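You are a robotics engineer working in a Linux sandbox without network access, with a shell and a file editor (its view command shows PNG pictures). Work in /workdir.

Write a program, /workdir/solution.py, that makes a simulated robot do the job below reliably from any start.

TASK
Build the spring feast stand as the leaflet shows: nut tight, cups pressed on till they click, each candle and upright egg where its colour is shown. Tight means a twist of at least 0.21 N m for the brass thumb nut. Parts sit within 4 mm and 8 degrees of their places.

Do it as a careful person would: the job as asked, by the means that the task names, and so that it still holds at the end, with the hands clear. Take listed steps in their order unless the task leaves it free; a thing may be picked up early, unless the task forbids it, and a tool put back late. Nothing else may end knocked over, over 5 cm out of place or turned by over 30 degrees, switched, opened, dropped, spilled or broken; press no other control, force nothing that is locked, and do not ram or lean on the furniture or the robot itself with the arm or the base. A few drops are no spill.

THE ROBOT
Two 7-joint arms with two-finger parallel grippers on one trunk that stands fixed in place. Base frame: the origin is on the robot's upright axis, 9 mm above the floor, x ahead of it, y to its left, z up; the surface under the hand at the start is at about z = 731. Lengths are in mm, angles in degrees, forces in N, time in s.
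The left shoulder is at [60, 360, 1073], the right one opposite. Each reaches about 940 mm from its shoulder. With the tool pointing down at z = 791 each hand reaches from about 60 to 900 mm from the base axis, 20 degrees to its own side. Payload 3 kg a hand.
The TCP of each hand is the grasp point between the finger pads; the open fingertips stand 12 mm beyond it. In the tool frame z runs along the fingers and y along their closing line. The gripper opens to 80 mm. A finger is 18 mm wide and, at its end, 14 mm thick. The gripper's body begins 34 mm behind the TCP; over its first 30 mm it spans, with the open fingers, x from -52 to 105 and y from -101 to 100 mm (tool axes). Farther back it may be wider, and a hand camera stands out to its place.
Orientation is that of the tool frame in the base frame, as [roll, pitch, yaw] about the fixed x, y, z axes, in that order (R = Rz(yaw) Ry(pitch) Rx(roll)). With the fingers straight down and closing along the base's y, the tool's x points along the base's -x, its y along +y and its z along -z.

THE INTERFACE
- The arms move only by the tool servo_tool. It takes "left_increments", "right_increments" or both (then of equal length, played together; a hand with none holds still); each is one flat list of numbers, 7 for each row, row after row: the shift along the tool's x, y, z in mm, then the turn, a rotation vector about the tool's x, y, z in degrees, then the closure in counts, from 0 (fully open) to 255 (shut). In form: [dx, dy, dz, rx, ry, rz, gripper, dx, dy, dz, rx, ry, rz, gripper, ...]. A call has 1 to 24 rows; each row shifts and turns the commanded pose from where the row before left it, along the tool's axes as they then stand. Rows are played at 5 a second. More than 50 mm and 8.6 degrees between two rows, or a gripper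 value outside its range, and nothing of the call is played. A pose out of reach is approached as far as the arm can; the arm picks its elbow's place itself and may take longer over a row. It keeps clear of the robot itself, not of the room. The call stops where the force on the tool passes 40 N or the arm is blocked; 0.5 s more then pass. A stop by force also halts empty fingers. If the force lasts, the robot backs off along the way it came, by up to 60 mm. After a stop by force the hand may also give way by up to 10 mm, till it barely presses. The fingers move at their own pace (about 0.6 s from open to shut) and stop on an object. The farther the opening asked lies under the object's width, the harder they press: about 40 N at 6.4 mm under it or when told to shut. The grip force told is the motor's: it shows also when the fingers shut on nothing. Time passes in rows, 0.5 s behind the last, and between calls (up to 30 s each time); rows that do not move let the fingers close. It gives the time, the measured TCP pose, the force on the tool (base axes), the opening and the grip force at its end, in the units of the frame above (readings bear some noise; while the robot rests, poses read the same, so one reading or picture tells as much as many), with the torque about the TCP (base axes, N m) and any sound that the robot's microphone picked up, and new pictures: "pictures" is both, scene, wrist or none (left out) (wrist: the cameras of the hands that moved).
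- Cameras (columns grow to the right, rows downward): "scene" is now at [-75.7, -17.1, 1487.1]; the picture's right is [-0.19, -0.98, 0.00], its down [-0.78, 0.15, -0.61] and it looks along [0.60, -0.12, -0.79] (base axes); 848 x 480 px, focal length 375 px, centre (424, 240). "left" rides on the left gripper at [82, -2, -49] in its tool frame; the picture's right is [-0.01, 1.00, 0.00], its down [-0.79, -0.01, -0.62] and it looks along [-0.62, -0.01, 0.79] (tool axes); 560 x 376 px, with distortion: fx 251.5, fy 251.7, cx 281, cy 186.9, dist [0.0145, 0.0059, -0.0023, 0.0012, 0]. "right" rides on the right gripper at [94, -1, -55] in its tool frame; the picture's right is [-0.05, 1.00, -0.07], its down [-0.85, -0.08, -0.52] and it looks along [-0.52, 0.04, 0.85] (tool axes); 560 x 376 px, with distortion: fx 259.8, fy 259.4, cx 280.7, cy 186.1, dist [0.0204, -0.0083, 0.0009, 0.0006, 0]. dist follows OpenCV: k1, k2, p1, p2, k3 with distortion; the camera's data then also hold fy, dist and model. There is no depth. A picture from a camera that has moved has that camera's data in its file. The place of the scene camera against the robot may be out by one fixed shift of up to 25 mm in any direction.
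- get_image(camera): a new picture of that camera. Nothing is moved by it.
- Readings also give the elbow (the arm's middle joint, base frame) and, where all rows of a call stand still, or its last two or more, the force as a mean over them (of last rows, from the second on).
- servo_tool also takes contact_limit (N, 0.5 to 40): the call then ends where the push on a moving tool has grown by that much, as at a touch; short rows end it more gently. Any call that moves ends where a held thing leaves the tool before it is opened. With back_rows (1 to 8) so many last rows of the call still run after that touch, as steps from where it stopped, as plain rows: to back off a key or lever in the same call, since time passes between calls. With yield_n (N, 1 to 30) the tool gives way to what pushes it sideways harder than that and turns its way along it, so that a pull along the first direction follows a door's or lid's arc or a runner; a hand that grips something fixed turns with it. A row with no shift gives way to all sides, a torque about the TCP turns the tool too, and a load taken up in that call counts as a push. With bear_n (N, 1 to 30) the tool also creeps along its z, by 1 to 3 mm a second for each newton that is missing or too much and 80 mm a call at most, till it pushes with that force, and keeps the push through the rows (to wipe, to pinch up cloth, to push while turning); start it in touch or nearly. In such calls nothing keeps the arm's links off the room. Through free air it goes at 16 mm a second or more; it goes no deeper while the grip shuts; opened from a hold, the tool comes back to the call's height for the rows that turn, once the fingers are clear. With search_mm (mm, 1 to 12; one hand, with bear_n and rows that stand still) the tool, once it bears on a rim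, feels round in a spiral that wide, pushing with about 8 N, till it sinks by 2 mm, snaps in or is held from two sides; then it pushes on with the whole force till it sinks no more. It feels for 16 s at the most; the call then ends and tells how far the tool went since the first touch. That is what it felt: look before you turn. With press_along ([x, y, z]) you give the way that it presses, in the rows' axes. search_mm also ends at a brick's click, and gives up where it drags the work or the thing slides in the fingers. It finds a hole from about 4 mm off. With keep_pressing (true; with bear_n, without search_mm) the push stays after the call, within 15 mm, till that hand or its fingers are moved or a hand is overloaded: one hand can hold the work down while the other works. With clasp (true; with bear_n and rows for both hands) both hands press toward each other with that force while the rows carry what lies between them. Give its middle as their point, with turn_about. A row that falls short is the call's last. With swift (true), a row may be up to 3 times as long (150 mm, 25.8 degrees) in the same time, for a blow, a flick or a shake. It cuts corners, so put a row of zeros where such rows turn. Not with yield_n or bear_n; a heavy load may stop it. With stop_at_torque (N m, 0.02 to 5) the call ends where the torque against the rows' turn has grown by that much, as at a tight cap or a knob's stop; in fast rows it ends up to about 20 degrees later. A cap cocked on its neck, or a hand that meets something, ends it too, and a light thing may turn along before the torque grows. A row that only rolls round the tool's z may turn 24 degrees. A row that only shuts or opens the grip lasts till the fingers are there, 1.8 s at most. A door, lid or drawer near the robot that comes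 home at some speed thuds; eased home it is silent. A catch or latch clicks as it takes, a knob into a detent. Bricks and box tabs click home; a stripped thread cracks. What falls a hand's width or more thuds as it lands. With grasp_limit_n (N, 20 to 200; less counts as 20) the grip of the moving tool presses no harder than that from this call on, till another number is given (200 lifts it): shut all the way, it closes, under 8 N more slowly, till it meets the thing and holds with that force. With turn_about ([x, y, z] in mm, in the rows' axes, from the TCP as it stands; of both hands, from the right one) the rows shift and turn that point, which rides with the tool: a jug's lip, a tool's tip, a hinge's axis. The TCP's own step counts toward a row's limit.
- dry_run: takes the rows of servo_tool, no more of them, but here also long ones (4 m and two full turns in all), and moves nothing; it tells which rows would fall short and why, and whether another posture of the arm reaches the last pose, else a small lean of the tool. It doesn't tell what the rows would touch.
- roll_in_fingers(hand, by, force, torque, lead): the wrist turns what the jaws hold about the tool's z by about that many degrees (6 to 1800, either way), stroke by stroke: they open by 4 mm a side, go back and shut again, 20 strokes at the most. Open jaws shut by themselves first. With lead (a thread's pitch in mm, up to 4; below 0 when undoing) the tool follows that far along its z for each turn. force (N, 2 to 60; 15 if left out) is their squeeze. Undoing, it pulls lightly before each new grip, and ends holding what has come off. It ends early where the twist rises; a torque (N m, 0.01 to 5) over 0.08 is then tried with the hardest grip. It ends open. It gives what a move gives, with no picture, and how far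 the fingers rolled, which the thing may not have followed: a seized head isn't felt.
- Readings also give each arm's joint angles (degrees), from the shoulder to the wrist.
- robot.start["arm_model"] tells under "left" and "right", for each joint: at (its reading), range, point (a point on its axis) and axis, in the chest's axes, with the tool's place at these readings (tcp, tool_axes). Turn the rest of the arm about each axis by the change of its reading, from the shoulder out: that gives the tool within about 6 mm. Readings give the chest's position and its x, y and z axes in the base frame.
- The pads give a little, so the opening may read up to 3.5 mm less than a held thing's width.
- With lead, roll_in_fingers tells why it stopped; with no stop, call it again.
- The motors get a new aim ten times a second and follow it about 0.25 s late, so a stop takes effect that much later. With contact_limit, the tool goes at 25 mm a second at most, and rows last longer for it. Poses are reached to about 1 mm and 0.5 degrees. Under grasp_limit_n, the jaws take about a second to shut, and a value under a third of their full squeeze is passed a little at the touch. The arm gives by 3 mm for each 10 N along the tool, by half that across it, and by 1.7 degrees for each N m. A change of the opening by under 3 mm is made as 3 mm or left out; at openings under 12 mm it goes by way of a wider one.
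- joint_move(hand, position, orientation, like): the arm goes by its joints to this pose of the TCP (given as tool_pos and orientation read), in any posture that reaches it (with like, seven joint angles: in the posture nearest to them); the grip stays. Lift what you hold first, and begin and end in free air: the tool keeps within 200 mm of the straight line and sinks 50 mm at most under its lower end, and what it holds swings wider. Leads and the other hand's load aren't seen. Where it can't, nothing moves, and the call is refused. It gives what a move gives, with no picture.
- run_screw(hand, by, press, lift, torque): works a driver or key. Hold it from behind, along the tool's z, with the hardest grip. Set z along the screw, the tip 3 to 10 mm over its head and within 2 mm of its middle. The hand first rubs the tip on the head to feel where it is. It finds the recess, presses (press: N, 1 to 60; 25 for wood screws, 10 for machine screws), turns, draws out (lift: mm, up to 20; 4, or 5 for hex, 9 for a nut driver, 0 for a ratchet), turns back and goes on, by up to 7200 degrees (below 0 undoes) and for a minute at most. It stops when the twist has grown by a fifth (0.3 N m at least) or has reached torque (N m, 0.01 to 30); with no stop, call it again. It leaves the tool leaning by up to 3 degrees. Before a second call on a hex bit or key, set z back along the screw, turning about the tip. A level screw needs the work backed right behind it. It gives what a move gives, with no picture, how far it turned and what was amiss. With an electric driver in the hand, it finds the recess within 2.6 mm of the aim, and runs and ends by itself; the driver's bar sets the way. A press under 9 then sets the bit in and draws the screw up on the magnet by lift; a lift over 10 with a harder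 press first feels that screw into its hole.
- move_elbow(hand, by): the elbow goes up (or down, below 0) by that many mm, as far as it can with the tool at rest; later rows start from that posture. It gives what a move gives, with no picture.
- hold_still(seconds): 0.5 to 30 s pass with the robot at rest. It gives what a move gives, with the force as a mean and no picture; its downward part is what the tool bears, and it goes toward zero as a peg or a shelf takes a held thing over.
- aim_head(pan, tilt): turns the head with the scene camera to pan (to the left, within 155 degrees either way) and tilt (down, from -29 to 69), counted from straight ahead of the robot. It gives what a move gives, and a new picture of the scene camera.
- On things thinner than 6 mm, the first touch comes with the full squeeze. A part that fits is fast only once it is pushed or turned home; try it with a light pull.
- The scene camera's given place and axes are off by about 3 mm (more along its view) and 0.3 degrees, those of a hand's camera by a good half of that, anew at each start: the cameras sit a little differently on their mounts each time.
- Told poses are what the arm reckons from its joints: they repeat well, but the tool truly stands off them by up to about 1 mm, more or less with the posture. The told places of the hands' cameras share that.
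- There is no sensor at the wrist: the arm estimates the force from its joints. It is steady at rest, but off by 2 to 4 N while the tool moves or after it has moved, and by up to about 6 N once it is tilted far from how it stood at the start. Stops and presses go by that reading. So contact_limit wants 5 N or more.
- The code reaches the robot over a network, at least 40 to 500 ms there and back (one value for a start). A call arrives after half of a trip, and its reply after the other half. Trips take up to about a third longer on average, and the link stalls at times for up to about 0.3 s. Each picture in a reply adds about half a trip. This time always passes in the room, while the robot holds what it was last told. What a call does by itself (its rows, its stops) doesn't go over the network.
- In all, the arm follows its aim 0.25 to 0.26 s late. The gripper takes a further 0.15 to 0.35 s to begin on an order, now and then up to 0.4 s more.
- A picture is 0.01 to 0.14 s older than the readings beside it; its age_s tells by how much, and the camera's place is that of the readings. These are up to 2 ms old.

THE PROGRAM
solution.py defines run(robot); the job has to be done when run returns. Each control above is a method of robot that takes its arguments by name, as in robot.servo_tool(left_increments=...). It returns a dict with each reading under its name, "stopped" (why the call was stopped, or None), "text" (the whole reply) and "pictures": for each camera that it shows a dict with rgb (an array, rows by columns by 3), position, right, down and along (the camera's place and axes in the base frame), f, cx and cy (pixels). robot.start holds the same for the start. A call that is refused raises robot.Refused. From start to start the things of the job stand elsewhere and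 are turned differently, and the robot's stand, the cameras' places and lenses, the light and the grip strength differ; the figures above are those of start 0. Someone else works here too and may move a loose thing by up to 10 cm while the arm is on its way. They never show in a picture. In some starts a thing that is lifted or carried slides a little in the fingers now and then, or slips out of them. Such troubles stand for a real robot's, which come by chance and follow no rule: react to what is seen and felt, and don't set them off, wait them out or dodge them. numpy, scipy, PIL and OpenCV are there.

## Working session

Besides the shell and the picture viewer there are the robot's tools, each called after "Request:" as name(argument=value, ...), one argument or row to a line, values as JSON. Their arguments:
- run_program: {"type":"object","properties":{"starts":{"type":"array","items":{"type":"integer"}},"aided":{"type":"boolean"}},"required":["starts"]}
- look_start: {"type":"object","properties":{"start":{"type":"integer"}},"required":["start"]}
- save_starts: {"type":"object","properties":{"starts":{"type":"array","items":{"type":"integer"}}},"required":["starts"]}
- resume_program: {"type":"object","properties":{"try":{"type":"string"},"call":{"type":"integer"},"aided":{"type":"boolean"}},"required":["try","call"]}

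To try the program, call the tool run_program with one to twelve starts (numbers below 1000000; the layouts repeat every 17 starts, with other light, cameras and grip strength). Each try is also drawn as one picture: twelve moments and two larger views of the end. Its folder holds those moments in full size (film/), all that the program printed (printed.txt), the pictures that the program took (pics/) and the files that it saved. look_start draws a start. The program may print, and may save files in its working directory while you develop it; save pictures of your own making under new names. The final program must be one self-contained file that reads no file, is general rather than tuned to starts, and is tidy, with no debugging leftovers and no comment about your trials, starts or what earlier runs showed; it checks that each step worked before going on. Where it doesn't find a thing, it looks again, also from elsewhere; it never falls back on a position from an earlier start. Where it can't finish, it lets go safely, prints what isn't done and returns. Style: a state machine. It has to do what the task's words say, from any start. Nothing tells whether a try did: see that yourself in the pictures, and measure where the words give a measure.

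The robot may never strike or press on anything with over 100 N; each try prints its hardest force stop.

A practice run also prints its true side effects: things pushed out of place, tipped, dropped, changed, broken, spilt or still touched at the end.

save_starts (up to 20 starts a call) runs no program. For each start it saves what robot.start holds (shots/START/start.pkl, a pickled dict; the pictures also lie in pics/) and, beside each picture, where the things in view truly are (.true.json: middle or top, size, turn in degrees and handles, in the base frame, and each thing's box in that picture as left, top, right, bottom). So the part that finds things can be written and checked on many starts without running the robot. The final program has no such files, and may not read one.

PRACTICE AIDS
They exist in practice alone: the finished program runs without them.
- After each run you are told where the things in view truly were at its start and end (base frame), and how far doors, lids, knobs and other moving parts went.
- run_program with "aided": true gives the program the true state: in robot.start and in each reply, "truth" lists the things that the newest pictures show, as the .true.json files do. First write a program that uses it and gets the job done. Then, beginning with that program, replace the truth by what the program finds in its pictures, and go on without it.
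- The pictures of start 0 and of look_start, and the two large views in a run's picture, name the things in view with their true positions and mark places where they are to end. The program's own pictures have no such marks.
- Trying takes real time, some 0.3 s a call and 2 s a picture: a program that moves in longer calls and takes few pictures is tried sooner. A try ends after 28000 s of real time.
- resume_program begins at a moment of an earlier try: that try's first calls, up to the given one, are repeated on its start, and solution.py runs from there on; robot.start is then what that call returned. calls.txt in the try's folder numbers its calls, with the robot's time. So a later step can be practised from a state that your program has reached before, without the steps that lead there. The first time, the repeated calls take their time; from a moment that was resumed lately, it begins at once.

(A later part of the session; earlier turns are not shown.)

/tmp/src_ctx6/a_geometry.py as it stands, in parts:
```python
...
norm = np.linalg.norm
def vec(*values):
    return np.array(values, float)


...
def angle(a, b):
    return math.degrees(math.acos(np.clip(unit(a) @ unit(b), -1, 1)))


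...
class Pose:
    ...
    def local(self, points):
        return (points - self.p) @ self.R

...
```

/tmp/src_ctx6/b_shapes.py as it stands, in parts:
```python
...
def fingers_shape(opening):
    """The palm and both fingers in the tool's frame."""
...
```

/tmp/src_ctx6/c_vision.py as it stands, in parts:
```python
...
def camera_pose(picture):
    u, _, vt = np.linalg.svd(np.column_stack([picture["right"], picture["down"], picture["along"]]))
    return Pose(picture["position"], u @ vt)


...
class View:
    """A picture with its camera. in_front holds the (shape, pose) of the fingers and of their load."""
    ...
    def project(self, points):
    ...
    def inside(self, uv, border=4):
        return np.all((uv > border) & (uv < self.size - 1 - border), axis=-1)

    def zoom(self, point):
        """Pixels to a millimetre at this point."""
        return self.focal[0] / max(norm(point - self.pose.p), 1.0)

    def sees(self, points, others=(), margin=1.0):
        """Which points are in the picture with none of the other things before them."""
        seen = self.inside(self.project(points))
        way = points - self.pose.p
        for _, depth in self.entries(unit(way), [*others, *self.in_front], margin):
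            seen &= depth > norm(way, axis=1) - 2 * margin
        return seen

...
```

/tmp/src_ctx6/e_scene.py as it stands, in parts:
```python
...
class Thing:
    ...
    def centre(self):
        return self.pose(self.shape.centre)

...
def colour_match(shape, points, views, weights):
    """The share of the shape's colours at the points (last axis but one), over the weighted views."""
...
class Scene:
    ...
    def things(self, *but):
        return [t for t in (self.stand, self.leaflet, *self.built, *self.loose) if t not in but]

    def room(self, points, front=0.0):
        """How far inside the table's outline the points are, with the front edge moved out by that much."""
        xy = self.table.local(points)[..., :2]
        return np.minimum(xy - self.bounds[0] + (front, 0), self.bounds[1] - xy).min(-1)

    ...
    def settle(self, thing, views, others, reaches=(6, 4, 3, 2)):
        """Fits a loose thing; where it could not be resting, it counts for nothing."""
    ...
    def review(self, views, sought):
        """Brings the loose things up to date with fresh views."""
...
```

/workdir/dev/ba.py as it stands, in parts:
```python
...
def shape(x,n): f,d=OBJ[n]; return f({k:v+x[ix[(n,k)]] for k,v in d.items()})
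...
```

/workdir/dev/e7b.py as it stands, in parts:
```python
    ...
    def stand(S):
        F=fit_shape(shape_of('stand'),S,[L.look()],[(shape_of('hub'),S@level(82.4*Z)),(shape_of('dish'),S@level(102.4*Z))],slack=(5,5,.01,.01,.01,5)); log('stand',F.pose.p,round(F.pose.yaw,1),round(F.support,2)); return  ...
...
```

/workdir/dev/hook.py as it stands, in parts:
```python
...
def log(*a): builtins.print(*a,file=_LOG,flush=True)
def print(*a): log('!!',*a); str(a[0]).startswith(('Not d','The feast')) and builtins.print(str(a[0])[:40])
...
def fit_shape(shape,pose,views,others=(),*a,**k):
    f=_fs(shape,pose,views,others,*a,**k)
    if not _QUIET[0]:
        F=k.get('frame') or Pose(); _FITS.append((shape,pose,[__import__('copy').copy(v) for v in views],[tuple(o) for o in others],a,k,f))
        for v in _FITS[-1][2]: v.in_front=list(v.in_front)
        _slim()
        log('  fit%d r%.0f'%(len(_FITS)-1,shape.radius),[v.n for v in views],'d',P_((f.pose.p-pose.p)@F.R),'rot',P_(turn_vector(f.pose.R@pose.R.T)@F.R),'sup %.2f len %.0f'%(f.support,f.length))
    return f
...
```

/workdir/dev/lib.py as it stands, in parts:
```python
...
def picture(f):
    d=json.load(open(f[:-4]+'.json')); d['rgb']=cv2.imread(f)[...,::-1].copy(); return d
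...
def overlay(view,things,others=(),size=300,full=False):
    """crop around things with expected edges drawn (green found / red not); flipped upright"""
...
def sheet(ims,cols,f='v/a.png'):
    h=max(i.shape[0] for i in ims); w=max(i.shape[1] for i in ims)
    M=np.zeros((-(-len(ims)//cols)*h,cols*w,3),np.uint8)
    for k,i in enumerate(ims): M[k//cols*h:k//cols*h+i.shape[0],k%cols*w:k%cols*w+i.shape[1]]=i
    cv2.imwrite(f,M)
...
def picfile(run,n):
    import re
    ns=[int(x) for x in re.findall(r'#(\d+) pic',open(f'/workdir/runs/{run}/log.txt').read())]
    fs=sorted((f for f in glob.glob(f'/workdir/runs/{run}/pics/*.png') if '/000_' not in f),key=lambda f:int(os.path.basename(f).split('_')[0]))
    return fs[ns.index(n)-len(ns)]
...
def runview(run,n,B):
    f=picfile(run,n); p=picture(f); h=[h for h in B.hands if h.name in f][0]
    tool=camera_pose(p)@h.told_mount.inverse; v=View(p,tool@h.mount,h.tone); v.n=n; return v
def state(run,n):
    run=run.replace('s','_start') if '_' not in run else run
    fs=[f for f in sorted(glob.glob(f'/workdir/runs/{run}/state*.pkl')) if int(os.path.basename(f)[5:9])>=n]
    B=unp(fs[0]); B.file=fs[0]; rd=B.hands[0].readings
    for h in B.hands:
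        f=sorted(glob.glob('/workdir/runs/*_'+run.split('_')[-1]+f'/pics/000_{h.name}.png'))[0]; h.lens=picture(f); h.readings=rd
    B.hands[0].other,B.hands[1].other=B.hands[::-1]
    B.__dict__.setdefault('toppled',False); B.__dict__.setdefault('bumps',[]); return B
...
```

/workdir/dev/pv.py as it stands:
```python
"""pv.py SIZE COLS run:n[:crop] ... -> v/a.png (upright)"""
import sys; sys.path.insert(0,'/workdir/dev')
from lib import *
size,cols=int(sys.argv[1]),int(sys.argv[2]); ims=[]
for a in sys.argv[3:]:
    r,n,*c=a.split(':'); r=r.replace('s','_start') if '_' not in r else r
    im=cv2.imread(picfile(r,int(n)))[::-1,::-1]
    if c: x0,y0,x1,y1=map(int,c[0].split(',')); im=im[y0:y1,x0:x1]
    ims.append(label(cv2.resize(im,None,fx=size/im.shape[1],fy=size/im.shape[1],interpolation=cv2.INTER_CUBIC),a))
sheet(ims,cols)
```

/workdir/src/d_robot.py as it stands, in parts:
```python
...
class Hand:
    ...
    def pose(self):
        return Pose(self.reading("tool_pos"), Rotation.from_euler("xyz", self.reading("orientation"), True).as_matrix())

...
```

```bash
cd /workdir && cat dev/lib.py | head -80; sed -n '/^CHOOSE arm #268/,/^CHOOSE arm #310/p' runs/028_start35/log.txt | cut -c1-110 | head -60; cat > /tmp/t.py <<'EOF'
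exec(open('dev/lib.py').read())
for n in (268,274,283,290,310):
    B=state('028s35',n)
    print(n,[(t.centre.round(),round(t.quality,2),round(t.pose.tilt)) for t in B.scene.loose if t.kind=='arm'])
print(B.scene.stand.pose.p,B.scene.bounds,B.scene.table.yaw)
EOF
python3 /tmp/t.py
```

```text
"""exec all of src/ into this namespace + offline helpers"""
import glob, json, pickle, sys, time, os
for _f in sorted(glob.glob('/workdir/src/*.py')): exec(compile(open(_f).read(),_f,'exec'))
np.set_printoptions(precision=2,suppress=True,linewidth=200)
def picture(f):
    d=json.load(open(f[:-4]+'.json')); d['rgb']=cv2.imread(f)[...,::-1].copy(); return d
def loadview(f,gain=Tone()):
    d=picture(f); return View(d,camera_pose(d),gain)
def overlay(view,things,others=(),size=300,full=False):
    """crop around things with expected edges drawn (green found / red not); flipped upright"""
    uv=np.vstack([view.project(p(s.vertices)) for s,p in things]).clip(0,view.size)
    c=(uv.min(0)+uv.max(0))/2; h=max((uv.max(0)-uv.min(0)).max()*0.65,15)
    W=H=size
    if full: c=view.size/2; h=c[0]; H=int(size*view.size[1]/view.size[0])
    k=size/(2*h); M=np.array([[-k,0,W/2+k*c[0]],[0,-k,H/2+k*c[1]]])
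    im=cv2.warpAffine(np.clip(view.raw*np.float32(view.tone.gain),0,255).astype(np.uint8)[...,::-1],M,(W,H),flags=cv2.INTER_CUBIC)
    for s,p in things:
        P,n,col=expected_edges(view,s,p,[o for o in others if tuple(o)[1] is not p])
        if not len(P): continue
        u=view.project(P); off,cl=find_edges(view,u,n,col,2)
        for q,o,c_ in zip(u@M[:,:2].T+M[:,2],off,cl):
            x,y=int(round(q[0])),int(round(q[1]))
            if 0<=x<W and 0<=y<H: im[y:y+1+(k>3),x:x+1+(k>3)]=(0,255,0) if abs(o)<1 and c_>0.3 else (255,0,255)
    return im
def sheet(ims,cols,f='v/a.png'):
    h=max(i.shape[0] for i in ims); w=max(i.shape[1] for i in ims)
    M=np.zeros((-(-len(ims)//cols)*h,cols*w,3),np.uint8)
    for k,i in enumerate(ims): M[k//cols*h:k//cols*h+i.shape[0],k%cols*w:k%cols*w+i.shape[1]]=i
    cv2.imwrite(f,M)
def label(im,t):
    cv2.putText(im,t,(3,12),0,0.42,(0,0,0),3); cv2.putText(im,t,(3,12),0,0.42,(255,255,255),1); return im
def survey(n):
    """hands, [(hand,view)], truth for a stored survey"""
    f=sorted(glob.glob(f'/workdir/runs/*_start{n}/survey.pkl'))
    if f: st,pics,truth=pickle.load(open(f[-1],'rb'))
    else:
        st=pickle.load(open(f'/workdir/shots/{n}/start.pkl','rb')); truth=pickle.load(open(f'/workdir/runs/004_start{n}/truth.pkl','rb'))
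        pics=[(h,picture(g)) for h in('left','right') for g in sorted(glob.glob(f'/workdir/runs/004_start{n}/pics/*{h}.png'))[1:]]
    H={h:Hand(h,None,st) for h in('left','right')}
    for h in H.values(): h.calibrate([p for k,p in pics if k==h.name]); h.tone=measure_tone([h.view(p) for k,p in pics if k==h.name])
    return H,[H[k].view(p) for k,p in pics],truth
class _Un(pickle.Unpickler):
    def persistent_load(s,n): return globals()[n]
def unp(f): return _Un(open(f,'rb')).load()
def revive(v,run):
    v.raw=cv2.imread(picfile(run,v.n))[...,::-1].copy(); return v
def picfile(run,n):
    import re
    ns=[int(x) for x in re.findall(r'#(\d+) pic',open(f'/workdir/runs/{run}/log.txt').read())]
    fs=sorted((f for f in glob.glob(f'/workdir/runs/{run}/pics/*.png') if '/000_' not in f),key=lambda f:int(os.path.basename(f).split('_')[0]))
    return fs[ns.index(n)-len(ns)]
def fits(run):
    F=unp(f'/workdir/runs/{run}/fits.pkl')
    for f in F:
        for v in f[2]:
            if v.n: revive(v,run)
    return F
def runview(run,n,B):
    f=picfile(run,n); p=picture(f); h=[h for h in B.hands if h.name in f][0]
    tool=camera_pose(p)@h.told_mount.inverse; v=View(p,tool@h.mount,h.tone); v.n=n; return v
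def state(run,n):
    run=run.replace('s','_start') if '_' not in run else run
    fs=[f for f in sorted(glob.glob(f'/workdir/runs/{run}/state*.pkl')) if int(os.path.basename(f)[5:9])>=n]
    B=unp(fs[0]); B.file=fs[0]; rd=B.hands[0].readings
    for h in B.hands:
        f=sorted(glob.glob('/workdir/runs/*_'+run.split('_')[-1]+f'/pics/000_{h.name}.png'))[0]; h.lens=picture(f); h.readings=rd
    B.hands[0].other,B.hands[1].other=B.hands[::-1]
    B.__dict__.setdefault('toppled',False); B.__dict__.setdefault('bumps',[]); return B
def topmap(scene,c,half=250,size=500,extra=()):
    im=np.full((size,size,3),255,np.uint8); k=size/2/half
    P=np.vstack([scene.fittings]+[p(s.cloud) for s,p in scene.things()]); P=P[np.argsort(P[:,2])]
    col=cv2.applyColorMap(np.uint8(np.clip((P[:,2]-scene.z)*2,0,255))[:,None],cv2.COLORMAP_JET)[:,0]
    for Q,C in [(P,col)]+[(e,np.zeros((len(e),3),int)) for e in extra]:
        for p,q in zip(Q,C): cv2.circle(im,(int(size/2-(p[1]-c[1])*k),int(size/2-(p[0]-c[0])*k)),1,[int(x) for x in q],-1)
    return im
CHOOSE arm #268 t695
LOCATE arm #268 t695
   #269 l servo 13 (478.6 453.3 1065.9) F(2 -1 -0) M -0.25 w 14.0 j3 3 j7 -14 
   #270 r servo 16 (488.1 -333.6 867.6) F(-1 2 0) M -0.13 w 45.8 j3 -3 j7 89 
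   #271 pic
   #272 r servo 6 (461.4 -379.4 867.2) F(-1 0 -0) M 0.09 w 45.8 j3 -4 j7 35 
   #273 pic
!! locate (arm): the part is not where it was
RECOVER arm #273 t706
   #274 r servo 1 (461.7 -379.3 867.5) F(-1 0 -0) M 0.09 w 45.8 j3 -5 j7 35 
CHOOSE arm #274 t708
LOCATE arm #274 t708
   #275 r servo 7 (461.3 -380.3 868.7) F(-2 2 -0) M -0.18 w 45.8 j3 -3 j7 34 {'right hand out of reach, ': "ro
  posture from [-10.   2.  -5. 163. -50.  -7.  35.] pred [  4. -22. -10. 142.  -4.  60.  -3.] real [-12.   1. 
   #276 r servo 10 (461.5 -379.2 867.9) F(-2 2 -1) M -0.12 w 45.8 j3 -3 j7 34 {'right hand out of reach, ': "r
  posture from [-12.   1.  -3. 164. -48.  -7.  34.] pred None real [-12.   2.  -3. 163. -48.  -7.  34.] min j6
   #277 r servo 15 (479.8 -406.8 1067.4) F(-1 0 -1) M -0.15 w 45.8 j3 124 j7 22 
  posture from [-12.   2.  -3. 163. -48.  -7.  34.] pred None real [-122.   41.  124.  140.  -36.   70.   22.]
   #278 r joint 0 (480.0 -408.0 1067.0) F(-1 0 -1) M -0.11 w 45.8 j3 -3 j7 -5 
   #279 l servo 8 (414.7 299.6 865.5) F(2 -1 -0) M -0.01 w 14.0 j3 15 j7 6 
   #280 pic
   #281 l servo 6 (373.9 452.2 866.0) F(2 -3 -2) M -0.33 w 14.0 j3 1 j7 6 
   #282 pic
!! locate (arm): the part is not where it was
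RECOVER arm #282 t726
   #283 l servo 1 (374.0 452.1 866.0) F(2 -3 -2) M -0.33 w 14.0 j3 1 j7 6 
CHOOSE arm #283 t729
LOCATE arm #283 t729
   #284 l servo 9 (481.1 451.8 1067.5) F(1 -3 -0) M 0.05 w 14.0 j3 2 j7 -13 
   #285 r servo 17 (476.1 -248.6 867.6) F(-1 2 -1) M 0.08 w 45.8 j3 23 j7 -66 
   #286 pic
   #287 r servo 10 (499.6 -197.9 867.3) F(0 1 -1) M 0.06 w 45.8 j3 22 j7 -107 
   #288 pic
!! locate (arm): the part is not where it was
RECOVER arm #288 t741
   #289 r servo 1 (499.6 -197.9 867.3) F(0 1 -1) M 0.05 w 45.8 j3 22 j7 -107 
   #290 r servo 16 (479.9 -407.8 1066.3) F(0 1 -0) M -0.1 w 45.8 j3 21 j7 -14 
CHOOSE arm #290 t747
SEARCH arm #290 t747
   #291 r servo 6 (434.7 -461.8 937.1) F(-1 0 -2) M 0.11 w 45.8 j3 17 j7 -20 
   #292 pic
   #293 r servo 6 (507.8 -359.7 937.0) F(1 1 -2) M 0.06 w 45.8 j3 30 j7 27 
   #294 pic
   #295 r servo 6 (510.9 -517.8 936.7) F(-0 1 1) M -0.16 w 45.8 j3 17 j7 -19 
   #296 pic
   #297 r servo 6 (582.9 -414.9 937.1) F(-2 -1 -0) M -0.1 w 45.8 j3 21 j7 27 
   #298 pic
   #299 r servo 14 (426.0 -439.9 936.2) F(0 1 -0) M -0.16 w 45.8 j3 25 j7 98 
   #300 pic
   #301 r servo 14 (383.4 -402.5 987.0) F(-2 1 -1) M -0.1 w 45.8 j3 8 j7 18 
   #302 pic
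   #303 r servo 7 (525.0 -277.8 936.4) F(-1 2 -0) M -0.15 w 45.8 j3 15 j7 10 
   #304 pic
   #305 r servo 6 (598.3 -174.6 937.2) F(-2 1 -2) M -0.15 w 45.8 j3 17 j7 53 
   #306 pic
   #307 r servo 7 (397.8 -164.5 937.3) F(-2 0 -1) M -0.1 w 45.8 j3 22 j7 53 
   #308 pic
   #309 r servo 13 (482.8 -209.6 964.5) F(-2 -1 -1) M -0.25 w 45.8 j3 12 j7 -6 
   #310 pic
CHOOSE arm #310 t809
268 [(array([315., 350., 760.]), 0.6, 20), (array([ 441., -421.,  749.]), 0.49, 18), (array([ 452., -382.,  748.]), 0.68, 86)]
274 [(array([315., 350., 760.]), 0.6, 20), (array([ 447., -207.,  749.]), 0.58, 70)]
283 [(array([ 447., -207.,  749.]), 0.58, 70)]
290 []
310 [(array([449., -10., 753.]), 0.37, 84)]
[475.13  22.46 736.77] [[-214. -688.]
 [ 560.  670.]] -3.5000000000000004
```

```bash
cd /workdir && python3 dev/pv.py 480 3 028s35:271 028s35:273 028s35:280 028s35:282 028s35:308 028s35:310
```

```text
(no output)
```

View /workdir/v/a.png

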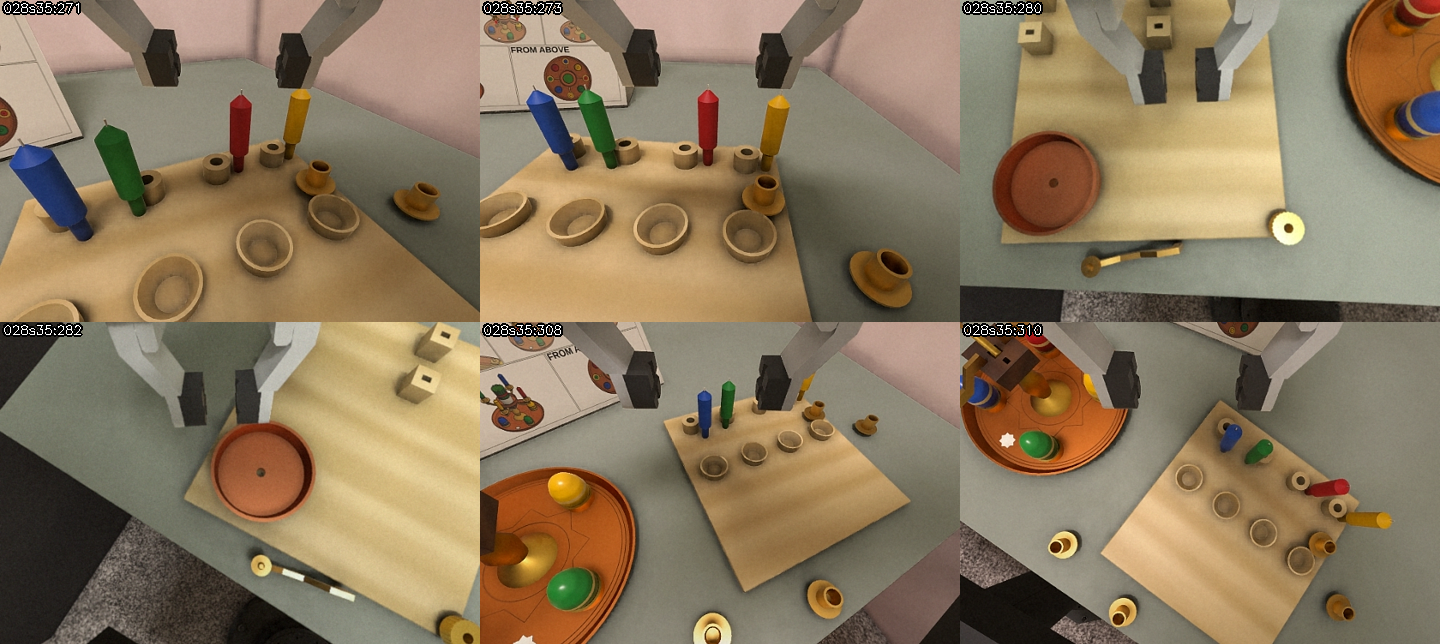

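```bash
cd /workdir && cat src/c_vision.py
```

```text
# ---------------------------------------------------------------- vision

# Soft limits of each colour: hue and saturation, each as (out, in, in, out).
PALETTE = {
    "brass": ((24, 30, 58, 68), (0.3, 0.42, 2, 3)),
    "yellow": ((29, 35, 56, 66), (0.62, 0.78, 2, 3)),
    "red": ((-30, -18, 11, 16), (0.45, 0.6, 2, 3)),
    "green": ((68, 85, 160, 180), (0.28, 0.42, 2, 3)),
    "blue": ((190, 205, 245, 265), (0.3, 0.45, 2, 3)),
    "copper": ((5, 11, 27, 32), (0.4, 0.52, 2, 3)),
    "walnut": ((-15, -2, 24, 32), (0.1, 0.2, 0.5, 0.62)),
    "wood": ((18, 26, 50, 60), (0.12, 0.22, 0.5, 0.62)),
    "white": ((-99, -98, 398, 399), (-2, -1, 0.18, 0.33)),
}
COPPER_HUE = 21.0
TINTS = {"brass": (170, 120, 45), "yellow": (170, 130, 15), "red": (150, 30, 25), "green": (35, 120, 45),
         "blue": (30, 60, 150), "copper": (170, 80, 50)}
GAMMA, SHADE = 1.6, 0.7


def sample(image, uv):
    """The image's values at these pixel positions, of any shape."""
    shape = uv.shape[:-1]
    uv = np.nan_to_num(uv.reshape(-1, 2)).clip(-9, 9999).astype(np.float32)
    count = len(uv)
    grid = np.pad(uv, ((0, 256 - count % 256), (0, 0))).reshape(-1, 256, 2)
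    values = cv2.remap(image, grid, None, cv2.INTER_LINEAR, borderMode=cv2.BORDER_REPLICATE)
    return values.reshape((-1,) + image.shape[2:])[:count].reshape(shape + image.shape[2:])


def camera_pose(picture):
    u, _, vt = np.linalg.svd(np.column_stack([picture["right"], picture["down"], picture["along"]]))
    return Pose(picture["position"], u @ vt)


@dataclass
class Tone:
    """A camera's colour correction: channel gains, and the hue in which it shows the tray."""
    gain: tuple = (1.0, 1.0, 1.0)
    copper_hue: float = COPPER_HUE


class View:
    """A picture with its camera. in_front holds the (shape, pose) of the fingers and of their load."""

    def __init__(self, picture, pose, tone=Tone(), in_front=()):
        self.raw, self.pose, self.tone, self.in_front = np.asarray(picture["rgb"]), pose, tone, list(in_front)
        self.focal = vec(picture["f"], picture.get("fy", picture["f"]))
        self.middle = vec(picture["cx"], picture["cy"]) - 0.5
        self.distortion = np.asarray(picture.get("dist", np.zeros(5)), float)
        self.size = vec(*self.raw.shape[1::-1])
        self.maps = {}

    @cached_property
    def rgb(self):
        return cv2.GaussianBlur(self.raw * np.float32(self.tone.gain), (0, 0), 0.7)

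    @cached_property
    def hsv(self):
        hue, saturation, value = cv2.split(cv2.cvtColor(self.rgb, cv2.COLOR_RGB2HSV))
        hue = np.interp(hue, (0, self.tone.copper_hue, 45, 300, 300.1, 360), (0, COPPER_HUE, 45, 300, -60, 0))
        return np.float32(hue), saturation, value

    @cached_property
    def darkness(self):
        value = self.hsv[2] + 10
        return 1 - value / cv2.morphologyEx(value, cv2.MORPH_CLOSE, np.ones((11, 11)))

    @cached_property
    def covered(self):
        return self.silhouette(self.in_front)

    def likeness(self, colour):
        """For each pixel, from 0 to 1, how well it matches the colour."""
        if colour not in self.maps:
            hue, saturation, value = self.hsv
            match = ramp(value, 10, 22) * (ramp(value, 145, 120) if colour == "walnut" else 1)
            if colour == "brass":  # it has the hue of the boards, and has to stand out from them
                behind = cv2.morphologyEx(cv2.blur(saturation, (3, 3))[::3, ::3], cv2.MORPH_OPEN,
                                          cv2.getStructuringElement(cv2.MORPH_ELLIPSE, (11, 11)))
                behind = cv2.resize(cv2.dilate(behind, np.ones((5, 5))), saturation.shape[::-1])
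                saturation = saturation - 0.5 * np.minimum(behind, 0.42)
            for channel, (a, b, c, d) in zip((hue, saturation), PALETTE[colour]):
                match = match * ramp(channel, a, b) * ramp(channel, d, c)
            self.maps[colour] = np.float32(match)
        return self.maps[colour]

    def project(self, points):
        q = self.pose.local(points)
        depth = np.maximum(q[..., 2], 1.0)
        x, y = q[..., 0] / depth, q[..., 1] / depth
        k1, k2, p1, p2, k3 = self.distortion
        r2 = np.minimum(x * x + y * y, 3.0)
        radial = 1 + r2 * (k1 + r2 * (k2 + r2 * k3))
        skew = 2 * (p1 * y.clip(-2, 2) + p2 * x.clip(-2, 2))
        return np.stack([x * (radial + skew) + p2 * r2, y * (radial + skew) + p1 * r2], -1) * self.focal + self.middle

    def rays(self, uv):
        uv = np.asarray(uv, float)
        plain = cv2.undistortPoints(((uv - self.middle) / self.focal).reshape(-1, 1, 2), np.eye(3), self.distortion)
        rays = unit(np.column_stack([plain[:, 0], np.ones(len(plain))])) @ self.pose.R.T
        return rays.reshape(uv.shape[:-1] + (3,))

    def on_level(self, uv, z):
        rays = self.rays(uv)
        return self.pose.p + rays * ((z - self.pose.p[2]) / np.minimum(rays[..., 2], -0.01))[..., None]

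    def inside(self, uv, border=4):
        return np.all((uv > border) & (uv < self.size - 1 - border), axis=-1)

    def zoom(self, point):
        """Pixels to a millimetre at this point."""
        return self.focal[0] / max(norm(point - self.pose.p), 1.0)

    def sees(self, points, others=(), margin=1.0):
        """Which points are in the picture with none of the other things before them."""
        seen = self.inside(self.project(points))
        way = points - self.pose.p
        for _, depth in self.entries(unit(way), [*others, *self.in_front], margin):
            seen &= depth > norm(way, axis=1) - 2 * margin
        return seen

    def entries(self, rays, things, margin):
        """Each solid of these things near the rays, with where the rays enter it."""
        for shape, pose in things:
            eye, local = pose.local(self.pose.p), rays @ pose.R
            way = shape.centre - eye
            if len(rays) and way @ way - max((local @ way).max(), 0) ** 2 < (shape.radius + margin) ** 2:
                for solid in shape.bulk:
                    yield solid, solid.entry(eye, local, margin)

    def silhouette(self, things, colours=None):
        """A mask of these things, or of their parts that have one of these colours."""
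        mask = np.zeros(self.raw.shape[:2], np.uint8)
        for shape, pose in things:
            for solid in shape.bulk:
                if colours is None or solid.colour in colours:
                    points = pose(solid.vertices)
                    points = points[self.pose.local(points)[:, 2] > 10]
                    if len(points) > 2:
                        corners = (self.project(points).clip(-4000, 4000) * 8).astype(np.int32)
                        cv2.fillConvexPoly(mask, cv2.convexHull(corners), 1, shift=3)
        return mask

    def blobs(self, colour, skip):
        """Patches of the colour outside the mask, each as an array of its pixels."""
        mask = np.uint8((self.likeness(colour) > 0.5) & (cv2.dilate(skip, np.ones((7, 7))) == 0))
        _, labels, stats, _ = cv2.connectedComponentsWithStats(mask)
        return [np.argwhere(labels[y:y + h, x:x + w] == i)[:, ::-1] + (x, y)
                for i, (x, y, w, h, area) in enumerate(stats) if i and area >= 25]


def measure_tone(views):
    """The correction that turns the table, which fills most of these views, a middle grey."""
    spots = np.mgrid[300:800:6.0, -450:450:6.0, 735:736].reshape(3, -1).T
    rgb = np.vstack([sample(view.rgb, view.project(spots[view.sees(spots)])) for view in views]) + 1
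    grey = np.ones(3, np.float32)
    for spread in (0.35, 0.15, 0.08):
        plain = np.ptp(rgb / grey, axis=1) < spread * np.max(rgb / grey, axis=1)
        grey = np.median(rgb[plain], axis=0) if plain.any() else grey
    hue, saturation, _ = cv2.cvtColor(rgb[None] / grey, cv2.COLOR_RGB2HSV)[0].T
    return Tone(150 / grey, np.median([COPPER_HUE, *hue[(saturation > 0.55) & (hue > 8) & (hue < 34)]]))


def consensus(views, colour, points, others=()):
    """How well each point matches the colour, or a dark spot, as a mean over the views that see it."""
    seen = np.array([view.sees(points, others) for view in views])
    match = np.array([sample(view.darkness if colour == "dark" else view.likeness(colour), view.project(points))
                      for view in views])
    return (seen * match).sum(0) / np.maximum(seen.sum(0), 1)


def along_loop(view, loop, spacing):
    """Evenly spread picture points on a closed line: segment index, point and right-hand normal."""
    uv = view.project(loop)
    steps = np.roll(uv, -1, 0) - uv
    lengths = np.minimum(norm(steps, axis=1), 2000) + 1e-9
    ends = np.cumsum(lengths)
    at = np.arange(spacing / 2, ends[-1], spacing)
    index = np.searchsorted(ends, at)
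    share = 1 - (ends[index] - at) / lengths[index]
    points = loop[index] + share[:, None] * (np.roll(loop, -1, 0) - loop)[index]
    return index, points, unit(steps[index])[:, ::-1] * (-1, 1)


def edge_spacing(view, shape, pose):
    return np.clip(view.zoom(pose(shape.centre)) * shape.radius / 25, 1.5, 4.0)


def expected_edges(view, shape, pose, others):
    """The visible edge points of a posed shape, their outward picture normals and inner colours."""
    spacing, found = edge_spacing(view, shape, pose), []
    for number, solid in enumerate(shape.outline):
        vertices = pose(solid.vertices)
        hull = cv2.convexHull(view.project(vertices).astype(np.float32), clockwise=True, returnPoints=False)
        found.append((*along_loop(view, vertices[hull[:, 0]], spacing)[1:], solid.colour, number))
    for mark in shape.marks:
        index, points, normals = along_loop(view, pose(mark.points), spacing)
        front = np.sum(mark.facing[index] @ pose.R.T * unit(view.pose.p - points), axis=1) > 0.25
        found.append((points[front], normals[front], mark.colour, -1))
    points, normals = (np.vstack([f[k] for f in found]) for k in (0, 1))
    colours, owner = (np.repeat([f[k] for f in found], [len(f[0]) for f in found]) for k in (2, 3))
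    uv = view.project(points)
    keep = view.inside(uv)
    points, normals, colours, owner, uv = (a[keep] for a in (points, normals, colours, owner, uv))
    if not len(points):
        return points, normals, colours
    on_outline = owner >= 0
    rays, distance = view.rays(uv + 1.5 * normals * on_outline[:, None]), norm(points - view.pose.p, axis=1)
    keep = np.ones(len(points), bool)
    for number, solid in enumerate(shape.outline):
        depth = solid.entry(pose.local(view.pose.p), rays @ pose.R)
        keep &= ~(on_outline & (owner != number) & np.isfinite(depth) & (colours == solid.colour))
    for things, margin in (([(shape, pose)], -0.3), ([*others, *view.in_front], 1.2)):
        for solid, depth in view.entries(rays, things, margin):
            keep &= (depth > distance - 1.5) & ~(on_outline & np.isfinite(depth) & (colours == solid.colour))
    return points[keep], normals[keep], colours[keep]


def find_edges(view, uv, normals, colours, reach):
    """Along each normal: how far off the likeliest real edge lies (pixels), and how clear it is."""
    offsets = np.arange(-math.ceil(reach) - 2, math.ceil(reach) + 2.1, 0.5)
    lines = uv[:, None] + offsets[:, None] * normals[:, None]
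    profile = sample(view.rgb, lines)
    profile = (profile / (profile.mean((1, 2))[:, None, None] + 15)) ** GAMMA / GAMMA
    change = profile[:, 5:-3] - profile[:, 3:-5]
    fitting = np.zeros(change.shape[:2])
    for colour in set(colours):
        rows = colours == colour
        if colour in ("dark", "light"):
            fitting[rows] = 0.7 * (change[rows].sum(2) * (1 if colour == "dark" else -1) > 0)
        else:
            like = sample(view.likeness(colour), lines[rows])
            inner, outer = like[:, 1:-7], like[:, 8:]
            fitting[rows] = (0.15 + 0.85 * inner) * (1 - (0.3 if colour == "white" else 0.85) * outer)
        if colour in TINTS:  # mere shading of the thing's own colour counts for less
            tint = unit(vec(*TINTS[colour]) ** GAMMA)
            change[rows] -= SHADE * (change[rows] @ tint)[..., None] * tint
    strength = norm(change, axis=2)
    peak = (strength[:, 1:-1] >= strength[:, :-2]) & (strength[:, 1:-1] > strength[:, 2:])
    clarity = (fitting * strength / (strength + 0.05) * ramp(strength, 0.015, 0.04))[:, 1:-1] * peak
    offsets = offsets[5:-5]
    best = np.argmax(clarity * np.exp(-(offsets / reach) ** 2), axis=1)
    rows = np.arange(len(uv))
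    before, at, after = (strength[rows, best + k] for k in range(3))
    fraction = np.clip((after - before) / np.maximum(4 * at - 2 * before - 2 * after, 1e-9), -0.5, 0.5)
    return offsets[best] + fraction / 2, np.minimum(clarity[rows, best] * 2.5, 1)


@dataclass
class Fit:
    pose: Pose
    support: float  # the share of the expected edges that was found in place
    length: float  # of the expected edges, in pixels
    scale: float = 1.0


def fit_shape(shape, pose, views, others=(), slack=(10, 10, 10, 20, 20, 20), reaches=(8, 5, 3, 2),
              frame=None, stretch=1e-4, riders=()):
    """Moves the shape, and the riders with it, until their edges lie on those in the views.

    slack is the expected error of the given pose along and about the axes of frame
    (by default the base's axes at the shape's middle), stretch that of its size.
    """
    frame = frame or Pose(pose(shape.centre))
    prior = np.diag(1 / vec(*slack[:3], *np.radians(slack[3:]), stretch, 0.1) ** 2)
    total, pivot, nominal = np.zeros(8), frame.p, shape
    riders = [(rider, pose.inverse @ place) for rider, place in riders]
    for reach in reaches:
        rows, length = [], 0.0
        bodies = [(shape, pose), *((rider, pose @ offset) for rider, offset in riders)]
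        for view, body in itertools.product(views, bodies):
            points, normals, colours = expected_edges(view, *body, [*others, *(b for b in bodies if b is not body)])
            if len(points):
                length += len(points) * edge_spacing(view, *body)
                uv = view.project(points)
                slope = np.column_stack([np.sum((view.project(points + 0.1 * axis) - uv) * normals, 1) / 0.1
                                         for axis in frame.R.T])
                lever = (points - pivot) @ frame.R
                rows.append(np.column_stack([slope, np.cross(lever, slope), np.sum(lever * slope, 1), np.ones(len(uv)),
                                             *find_edges(view, uv, normals, colours, reach)]))
        if not rows:
            return Fit(pose, 0.0, 0)
        rows = np.vstack(rows)
        jacobian, offset, clarity = rows[:, :8], rows[:, 8], rows[:, 9]
        step = np.zeros(8)
        for width in (reach, reach / 2, reach / 3, reach / 4):
            weight = clarity / (1 + ((offset - jacobian @ step) / width) ** 2) ** 2
            step = np.linalg.solve(jacobian.T * weight @ jacobian + prior, jacobian.T * weight @ offset - prior @ total)
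        total[:7] += step[:7]
        pose = pose.turned(turn(frame.R @ np.degrees(step[3:6])), pivot)
        pose = pose.shifted(frame.R @ step[:3] + step[6] * (pose.p - pivot))
        pivot = pivot + frame.R @ step[:3]
        if stretch > 1e-3:
            shape = nominal.scaled(1 + total[6])
    in_place = ramp(np.abs(offset - jacobian @ step), 1.4, 0.7) * ramp(clarity, 0.1, 0.5)
    return Fit(pose, float(in_place.mean()), length, 1 + total[6])
```

```bash
cd /workdir && cat >> dev/lib.py <<'EOF'
def handview(run,n,B,width=None):
    """view with the fingers masked"""
    import re
    run=run.replace('s','_start') if '_' not in run else run
    f=picfile(run,n); p=picture(f); h=[h for h in B.hands if h.name in f][0]
    if width is None:
        width=[float(w) for k,w in re.findall(r'#(\d+) %s \w+ .* w ([-\d.]+)'%h.name[0],open(f'/workdir/runs/{run}/log.txt').read()) if int(k)<n][-1]
    tool=camera_pose(p)@h.told_mount.inverse; v=View(p,tool@h.mount,h.tone,[(fingers_shape(round(width)),tool)]); v.n=n; return v
EOF
cat > /tmp/t.py <<'EOF'
exec(open('dev/lib.py').read())
B=state('028s35',274); S=B.scene
V=[handview('028s35',n,B) for n in(280,282)]
t=[t for t in S.loose if t.kind=='arm'][0]; o=S.things(t)
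f=S.settle(t,V,o); print(f.quality,f.centre,f.pose.tilt, S.room(f.centre), f.pose(f.shape.vertices)[:,2].min()-S.z)
fit=fit_shape(t.shape,t.pose,V,o,slack=(10,10,3,10,10,20),reaches=(6,4,3,2)); print(fit.support,fit.length)
core=fit.pose(t.shape.core); print(colour_match(t.shape,core,V,[v.sees(core,o) for v in V]))
S.review(V,t); print([(str(t),t.centre.round(),round(t.quality,2)) for t in S.loose if norm(t.centre-(315,350,760))<150])
sheet([overlay(v,[x]) for x in(t,f) for v in V],4)
print([angle(v.pose.p-t.centre,Z) for v in V])
EOF
python3 /tmp/t.py
```

```text
0.6311625874851238 [313.88 349.95 748.47] 9.198053299813502 33.13746736788298 -2.455406111985326
0.6419327634521901 656.1750062685347
0.6407722473144531
[('dish', array([381., 420., 755.]), 0.89), ('nut', array([308., 379., 750.]), 0.4)]
[19.421974689711735, 20.46377134403795]
```

View /workdir/v/a.png

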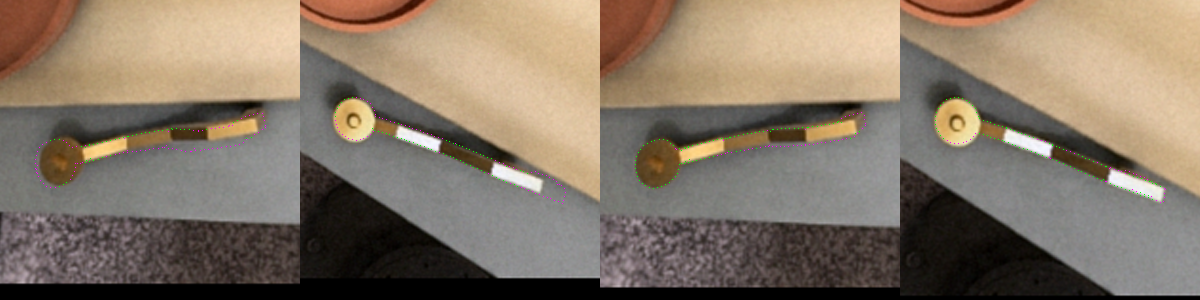

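```bash
cd /workdir && grep -h "^  = " runs/02[2-8]*/log.txt | awk '{for(i=1;i<=NF;i++) if($i=="q" && $(i+1)<0.62) print}' | cut -c1-130 | sort | uniq | head -40; grep -h "^  = " runs/02[2-8]*/log.txt | wc -l; grep -h "posture" runs/028*/log.txt | sed 's/\. / /g; s/  */ /g' | cut -c1-190 | head -30
```

```text
  = arm (448.7 -10.0 753.1) tilt 84.3 q 0.37 err(28.7 -38.0 -78.9) tilt 84/2 dyaw 25 | None cost 115 lean 36 spin 80
  = arm (448.7 -10.0 753.1) tilt 84.3 q 0.37 err(28.7 -38.0 -78.9) tilt 84/2 dyaw 25 | None cost 123 lean 36 spin 80
  = arm (448.7 -10.0 753.1) tilt 84.3 q 0.37 err(28.7 -38.0 -78.9) tilt 84/2 dyaw 25 | None cost 125 lean 36 spin 80
  = arm (448.7 -10.0 753.1) tilt 84.3 q 0.37 err(28.7 -38.0 -78.9) tilt 84/2 dyaw 25 | None cost 147 lean 36 spin 80
  = arm (448.7 -10.0 753.1) tilt 84.3 q 0.37 err(28.7 -38.0 -78.9) tilt 84/2 dyaw 25 | None cost 161 lean 36 spin 80
  = cup (450.7 -208.6 760.3) tilt 44.7 q 0.45  | SET_ASIDE cost 166 lean 15 spin 89
  = cup (450.9 -208.3 760.3) tilt 44.6 q 0.46  | SET_ASIDE cost 185 lean 0 spin 89
  = green egg (512.3 -158.5 781.2) tilt 0.0 q 0.60 err(-0.7 0.5 1.2) tilt 0/0 dyaw -0 | ALIGN cost 6 lean 0 spin 10
  = nut (342.4 300.6 737.3) tilt 9.0 q 0.53 err(0.4 1.6 0.3) tilt 9/0 dyaw -0 | ALIGN cost 53 lean 9 spin 139
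  = nut (518.9 -12.2 853.7) tilt 0.0 q 0.36 err(-0.1 -1.2 -0.3) tilt 0/0 dyaw 0 | ALIGN cost 42 lean 0 spin 74
  = nut (599.7 262.8 748.9) tilt 0.0 q 0.52 err(-0.3 0.8 0.9) tilt 0/0 dyaw 0 | ALIGN cost 17 lean 0 spin -80
  = pot (389.2 172.4 795.6) tilt 0.0 q 0.59 err(0.2 0.4 -0.4) tilt 0/0 dyaw -0 | ALIGN cost 4 lean 0 spin -18
  = pot (399.4 60.1 782.6) tilt 0.0 q 0.61 err(-0.6 1.1 -0.4) tilt 0/0 dyaw 0 | ALIGN cost 0 lean 0 spin -25
  = red egg (436.0 -325.1 780.0) tilt 0.0 q 0.61 err(0.0 -0.1 0.0) tilt 0/0 dyaw -0 | ALIGN cost 11 lean 0 spin 35
  = yellow candle (461.2 -345.7 779.4) tilt 30.8 q 0.45  | SET_ASIDE cost 19 lean 16 spin -1
  = yellow candle (461.2 -345.7 779.4) tilt 30.8 q 0.45 err(-73.8 94.3 -3.6) tilt 31/0 dyaw -0 | SET_ASIDE cost 19 lean 16 spin -1
  = yellow candle (461.2 -345.7 779.4) tilt 30.8 q 0.45 err(-73.8 94.3 -3.6) tilt 31/0 dyaw -0 | SET_ASIDE cost 21 lean 16 spin -1
250
 posture from [-24 24 21 125 12 16 -48.] pred None real [ 37 44 -34 107 23 46 113.] min j6 12 max j4 127 rows 25
 posture from [-10 2 -5 163 -50 -7 35.] pred [ 4 -22 -10 142 -4 60 -3.] real [-12 1 -3 164 -48 -7 34.] min j6 7 max j4 165 rows 7
 posture from [-12 1 -3 164 -48 -7 34.] pred None real [-12 2 -3 163 -48 -7 34.] min j6 7 max j4 164 rows 10
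 posture from [-12 2 -3 163 -48 -7 34.] pred None real [-122 41 124 140 -36 70 22.] min j6 7 max j4 163 rows 15
```

```bash
cd /workdir && grep -E "^[A-Z]|^!!|^  = " runs/028_start22/log.txt | grep -B3 -A1 '^!!' | cut -c1-150 | grep -v '^--' | head -90
```

```text
PICK red egg #34 t207
ALIGN red egg #41 t223
INSERT red egg #46 t246
!! insert (red egg): no free way for the hand
RECOVER red egg #46 t246
PLAN arm #207 t650
  = arm (624.7 335.6 765.1) tilt 6.9 q 0.88 err(-0.3 0.6 0.1) tilt 7/6 dyaw 1 | ALIGN cost 20 lean 7 spin -46
PICK arm #207 t650
!! pick (arm): the arm slipped out of the fingers
RECOVER arm #214 t665
  = arm (634.3 358.9 756.5) tilt 91.6 q 0.78 err(0.3 0.9 -0.5) tilt 92/90 dyaw -1 | HAND_OVER cost 62 lean 11 spin 121
PICK arm #242 t723
HAND_OVER arm #250 t740
!! hand_over (arm): no free way for the hand
RECOVER arm #250 t797
HAND_OVER arm #251 t838
!! hand_over (arm): no free way for the hand
RECOVER arm #251 t883
SET_ASIDE arm #252 t926
!! set_aside (arm): there is no room to put the part down
RECOVER arm #255 t940
SET_ASIDE arm #255 t940
!! set_aside (arm): there is no room to put the part down
RECOVER arm #256 t946
HAND_OVER arm #272 t994
ALIGN arm #289 t1044
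INSERT arm #295 t1060
!! insert (arm): the part does not go into its seat
RECOVER arm #329 t1125
ALIGN arm #330 t1130
INSERT arm #335 t1136
!! insert (arm): the part does not go into its seat
RECOVER arm #369 t1204
PLAN cup #575 t1900
  = cup (589.7 -365.3 756.3) tilt 0.0 q 0.97 err(-0.3 -0.3 -0.7) tilt 0/0 dyaw 0 | ALIGN cost 3 lean 0 spin 34
PICK cup #575 t1901
!! pick (cup): the part is not where it was
RECOVER cup #578 t1906
CHOOSE cup #580 t1910
LOCATE cup #580 t1910
!! locate (cup): the part is not where it was
RECOVER cup #584 t1917
VERIFY cup #682 t2231
CHOOSE cup #683 t2231
SEARCH pot #683 t2231
!! search (pot): the part is nowhere to be seen
RECOVER pot #751 t2392
SEARCH pot #752 t2393
CHOOSE pot #785 t2466
LOCATE pot #785 t2466
!! locate (pot): the part is not where it was
RECOVER pot #789 t2483
SEARCH pot #790 t2488
CHOOSE pot #831 t2595
LOCATE pot #831 t2595
!! locate (pot): the part is not where it was
RECOVER pot #836 t2612
SEARCH pot #838 t2619
CHOOSE pot #871 t2695
LOCATE pot #871 t2695
!! locate (pot): the part is not where it was
RECOVER pot #875 t2707
SEARCH pot #876 t2712
CHOOSE pot #888 t2744
LOCATE pot #888 t2744
!! locate (pot): the part is not where it was
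RECOVER pot #892 t2757
CHOOSE pot #893 t2762
SEARCH pot #893 t2762
!! search (pot): the part is nowhere to be seen
RECOVER pot #952 t2913
SEARCH pot #954 t2920
CHOOSE pot #1009 t3063
LOCATE pot #1009 t3063
!! locate (pot): the part is not where it was
FINISH pot #1013 t3076
!! Not done: pot, yellow candle, green candle, blue candle, red candle
```

```bash
cd /workdir && cat > /tmp/t.py <<'EOF'
exec(open('dev/lib.py').read())
import re
for n in (30,683,785,831,871,888,1009):
    B=state('028s22',n)
    print(n,[(str(t),t.centre.round().tolist(),round(t.quality,2),round(t.pose.tilt)) for t in B.scene.loose if t.kind=='pot' or norm(t.centre[:2]-(849,528))<120])
print(B.scene.stand.pose.p,B.scene.bounds,B.scene.table.yaw,B.scene.table.local(vec(849,528,760)), B.scene.room(vec(849,528,760)))
ns=[int(x) for x in re.findall(r'#(\d+) pic',open('runs/028_start22/log.txt').read())]
P=vec(849,528,765); out=[]
for n in ns:
    if n<30 or n>683:
        v=runview('028_start22',n,B)
        if v.inside(v.project(P),15) and v.pose.local(P)[2]>50: out.append((n,round(v.zoom(P),2)))
print(out)
EOF
python3 /tmp/t.py
```

```text
30 [('green egg', [883.0, 516.0, 774.0], 0.51, 119)]
683 [('green egg', [883.0, 516.0, 774.0], 0.51, 119)]
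785 [('pot', [849.0, 531.0, 769.0], 0.66, 89)]
831 [('pot', [839.0, 518.0, 770.0], 0.5, 93)]
871 [('pot', [870.0, 524.0, 769.0], 0.37, 96)]
888 [('pot', [847.0, 527.0, 771.0], 0.36, 86)]
1009 [('pot', [848.0, 529.0, 768.0], 0.45, 89)]
[533.66 105.8  742.72] [[-222. -664.]
 [ 572.  698.]] -6.5 [264.16 454.7   17.29] 243.29959728040382
[(11, np.float64(0.33)), (13, np.float64(0.4)), (690, np.float64(0.46)), (692, np.float64(0.39)), (704, np.float64(0.84)), (712, np.float64(0.45)), (726, np.float64(0.7)), (728, np.float64(0.7)), (736, np.float64(0.48)), (738, np.float64(0.49)), (740, np.float64(0.97)), (742, np.float64(1.07)), (764, np.float64(0.32)), (783, np.float64(0.44)), (785, np.float64(0.39)), (787, np.float64(1.45)), (789, np.float64(1.31)), (792, np.float64(0.85)), (794, np.float64(0.89)), (796, np.float64(1.11)), (798, np.float64(1.06)), (800, np.float64(0.68)), (802, np.float64(0.77)), (806, np.float64(0.75)), (808, np.float64(0.47)), (812, np.float64(0.46)), (820, np.float64(0.38)), (829, np.float64(0.34)), (831, np.float64(0.31)), (834, np.float64(1.63)), (836, np.float64(1.34)), (840, np.float64(0.46)), (842, np.float64(0.56)), (844, np.float64(0.53)), (846, np.float64(0.48)), (848, np.float64(0.49)), (850, np.float64(0.41)), (853, np.float64(0.7)), (855, np.float64(0.75)), (857, np.float64(0.71)), (859, np.float64(0.57)), (869, np.float64(1.11)), (871, np.float64(0.89)), (873, np.float64(1.49)), (875, np.float64(1.22)), (878, np.float64(0.79)), (880, np.float64(0.97)), (882, np.float64(0.8)), (884, np.float64(0.7)), (886, np.float64(1.07)), (888, np.float64(0.91)), (890, np.float64(1.24)), (892, np.float64(1.32)), (895, np.float64(0.78)), (897, np.float64(0.86)), (899, np.float64(1.18)), (901, np.float64(1.07)), (903, np.float64(0.76)), (905, np.float64(0.62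)), (907, np.float64(0.57)), (909, np.float64(0.55)), (911, np.float64(0.52)), (913, np.float64(0.44)), (915, np.float64(0.46)), (922, np.float64(0.39)), (926, np.float64(0.37)), (987, np.float64(0.34)), (991, np.float64(0.44)), (993, np.float64(0.37)), (995, np.float64(0.42)), (997, np.float64(0.51)), (999, np.float64(0.52)), (1001, np.float64(0.76)), (1003, np.float64(0.48)), (1007, np.float64(0.97)), (1009, np.float64(0.63)), (1011, np.float64(1.28)), (1013, np.float64(1.09))]
```

```bash
cd /workdir && grep -n -A14 "^def pot_shape" src/b_shapes.py; grep -n "POT_" src/b_shapes.py | head -3; cat > /tmp/t.py <<'EOF'
exec(open('dev/lib.py').read())
B=state('028s22',785); S=B.scene
t=[t for t in S.loose if t.kind=='pot'][0]; o=S.things(t); ims=[]
for ns in ((787,789),(834,836),(740,742)):
    V=[handview('028s22',n,B) for n in ns]
    f=S.settle(t,V,o); f=S.settle(f,V,o); print(f.quality,f.centre,f.pose.tilt, f.pose(f.shape.vertices)[:,2].min()-S.z)
    fit=fit_shape(t.shape,f.pose,V,o,slack=(10,10,3,10,10,20),reaches=(2,)); core=fit.pose(t.shape.core); print(fit.support,fit.length,colour_match(t.shape,core,V,[v.sees(core,o) for v in V]))
    ims+=[overlay(v,[f],size=360) for v in V]
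sheet(ims,3); print(t.shape.colours)
EOF
python3 /tmp/t.py
```

```text
210:def pot_shape():
211-    return Shape([lathe([(24.7, 0), (27, 18), (27.5, 37.5)], "white"),
212-                  lathe([(POT_RADIUS, 37.5), (POT_RADIUS, 53.5)], "green"),
213-                  lathe([(POT_RADIUS, 53.5), (POT_RADIUS, 66.5)], "red"),
214-                  lathe([(POT_RADIUS, 66.5), (POT_RADIUS, POT_HEIGHT)], "green")],
215-                 band((POT_RADIUS, 53.5), (POT_RADIUS, 66.5), "red"))
216-
217-
218-def candle_shape(colour):
219-    return Shape([lathe([(4.7, 0), (5.9, 1.5), (5.9, 21.9)], colour, 24),
220-                  lathe([(5.9, 21.9), (CANDLE_RADIUS, 25.9), (CANDLE_RADIUS, 76.5), (1.5, CANDLE_HEIGHT)], colour, 24)])
221-
222-
223-BUILDERS = {"stand": stand_shape, "post": post_shape, "egg": egg_shape, "hub": hub_shape, "arm": arm_shape,
224-            "dish": dish_shape, "nut": nut_shape, "cup": cup_shape, "pot": pot_shape, "candle": candle_shape}
137:POT_HEIGHT, POT_RADIUS = 86.8, 26.2
212:                  lathe([(POT_RADIUS, 37.5), (POT_RADIUS, 53.5)], "green"),
213:                  lathe([(POT_RADIUS, 53.5), (POT_RADIUS, 66.5)], "red"),
0.45932733002831183 [846.96 529.23 769.01] 92.86972543122452 -2.4323779113138926
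0.6440857444997196 1576.8329806733152 0.5545546213785807
0.4186343476282423 [848.49 529.44 768.64] 89.60234403818195 -1.9587752649466665
0.48861081096626524 1834.3775931890445 0.5788059234619141
0.4145563348862699 [848.36 529.13 768.5 ] 88.85050356547731 -2.220647292027138
0.6253439245889382 1263.788967910636 0.4649236996968587
['green', 'red']
```

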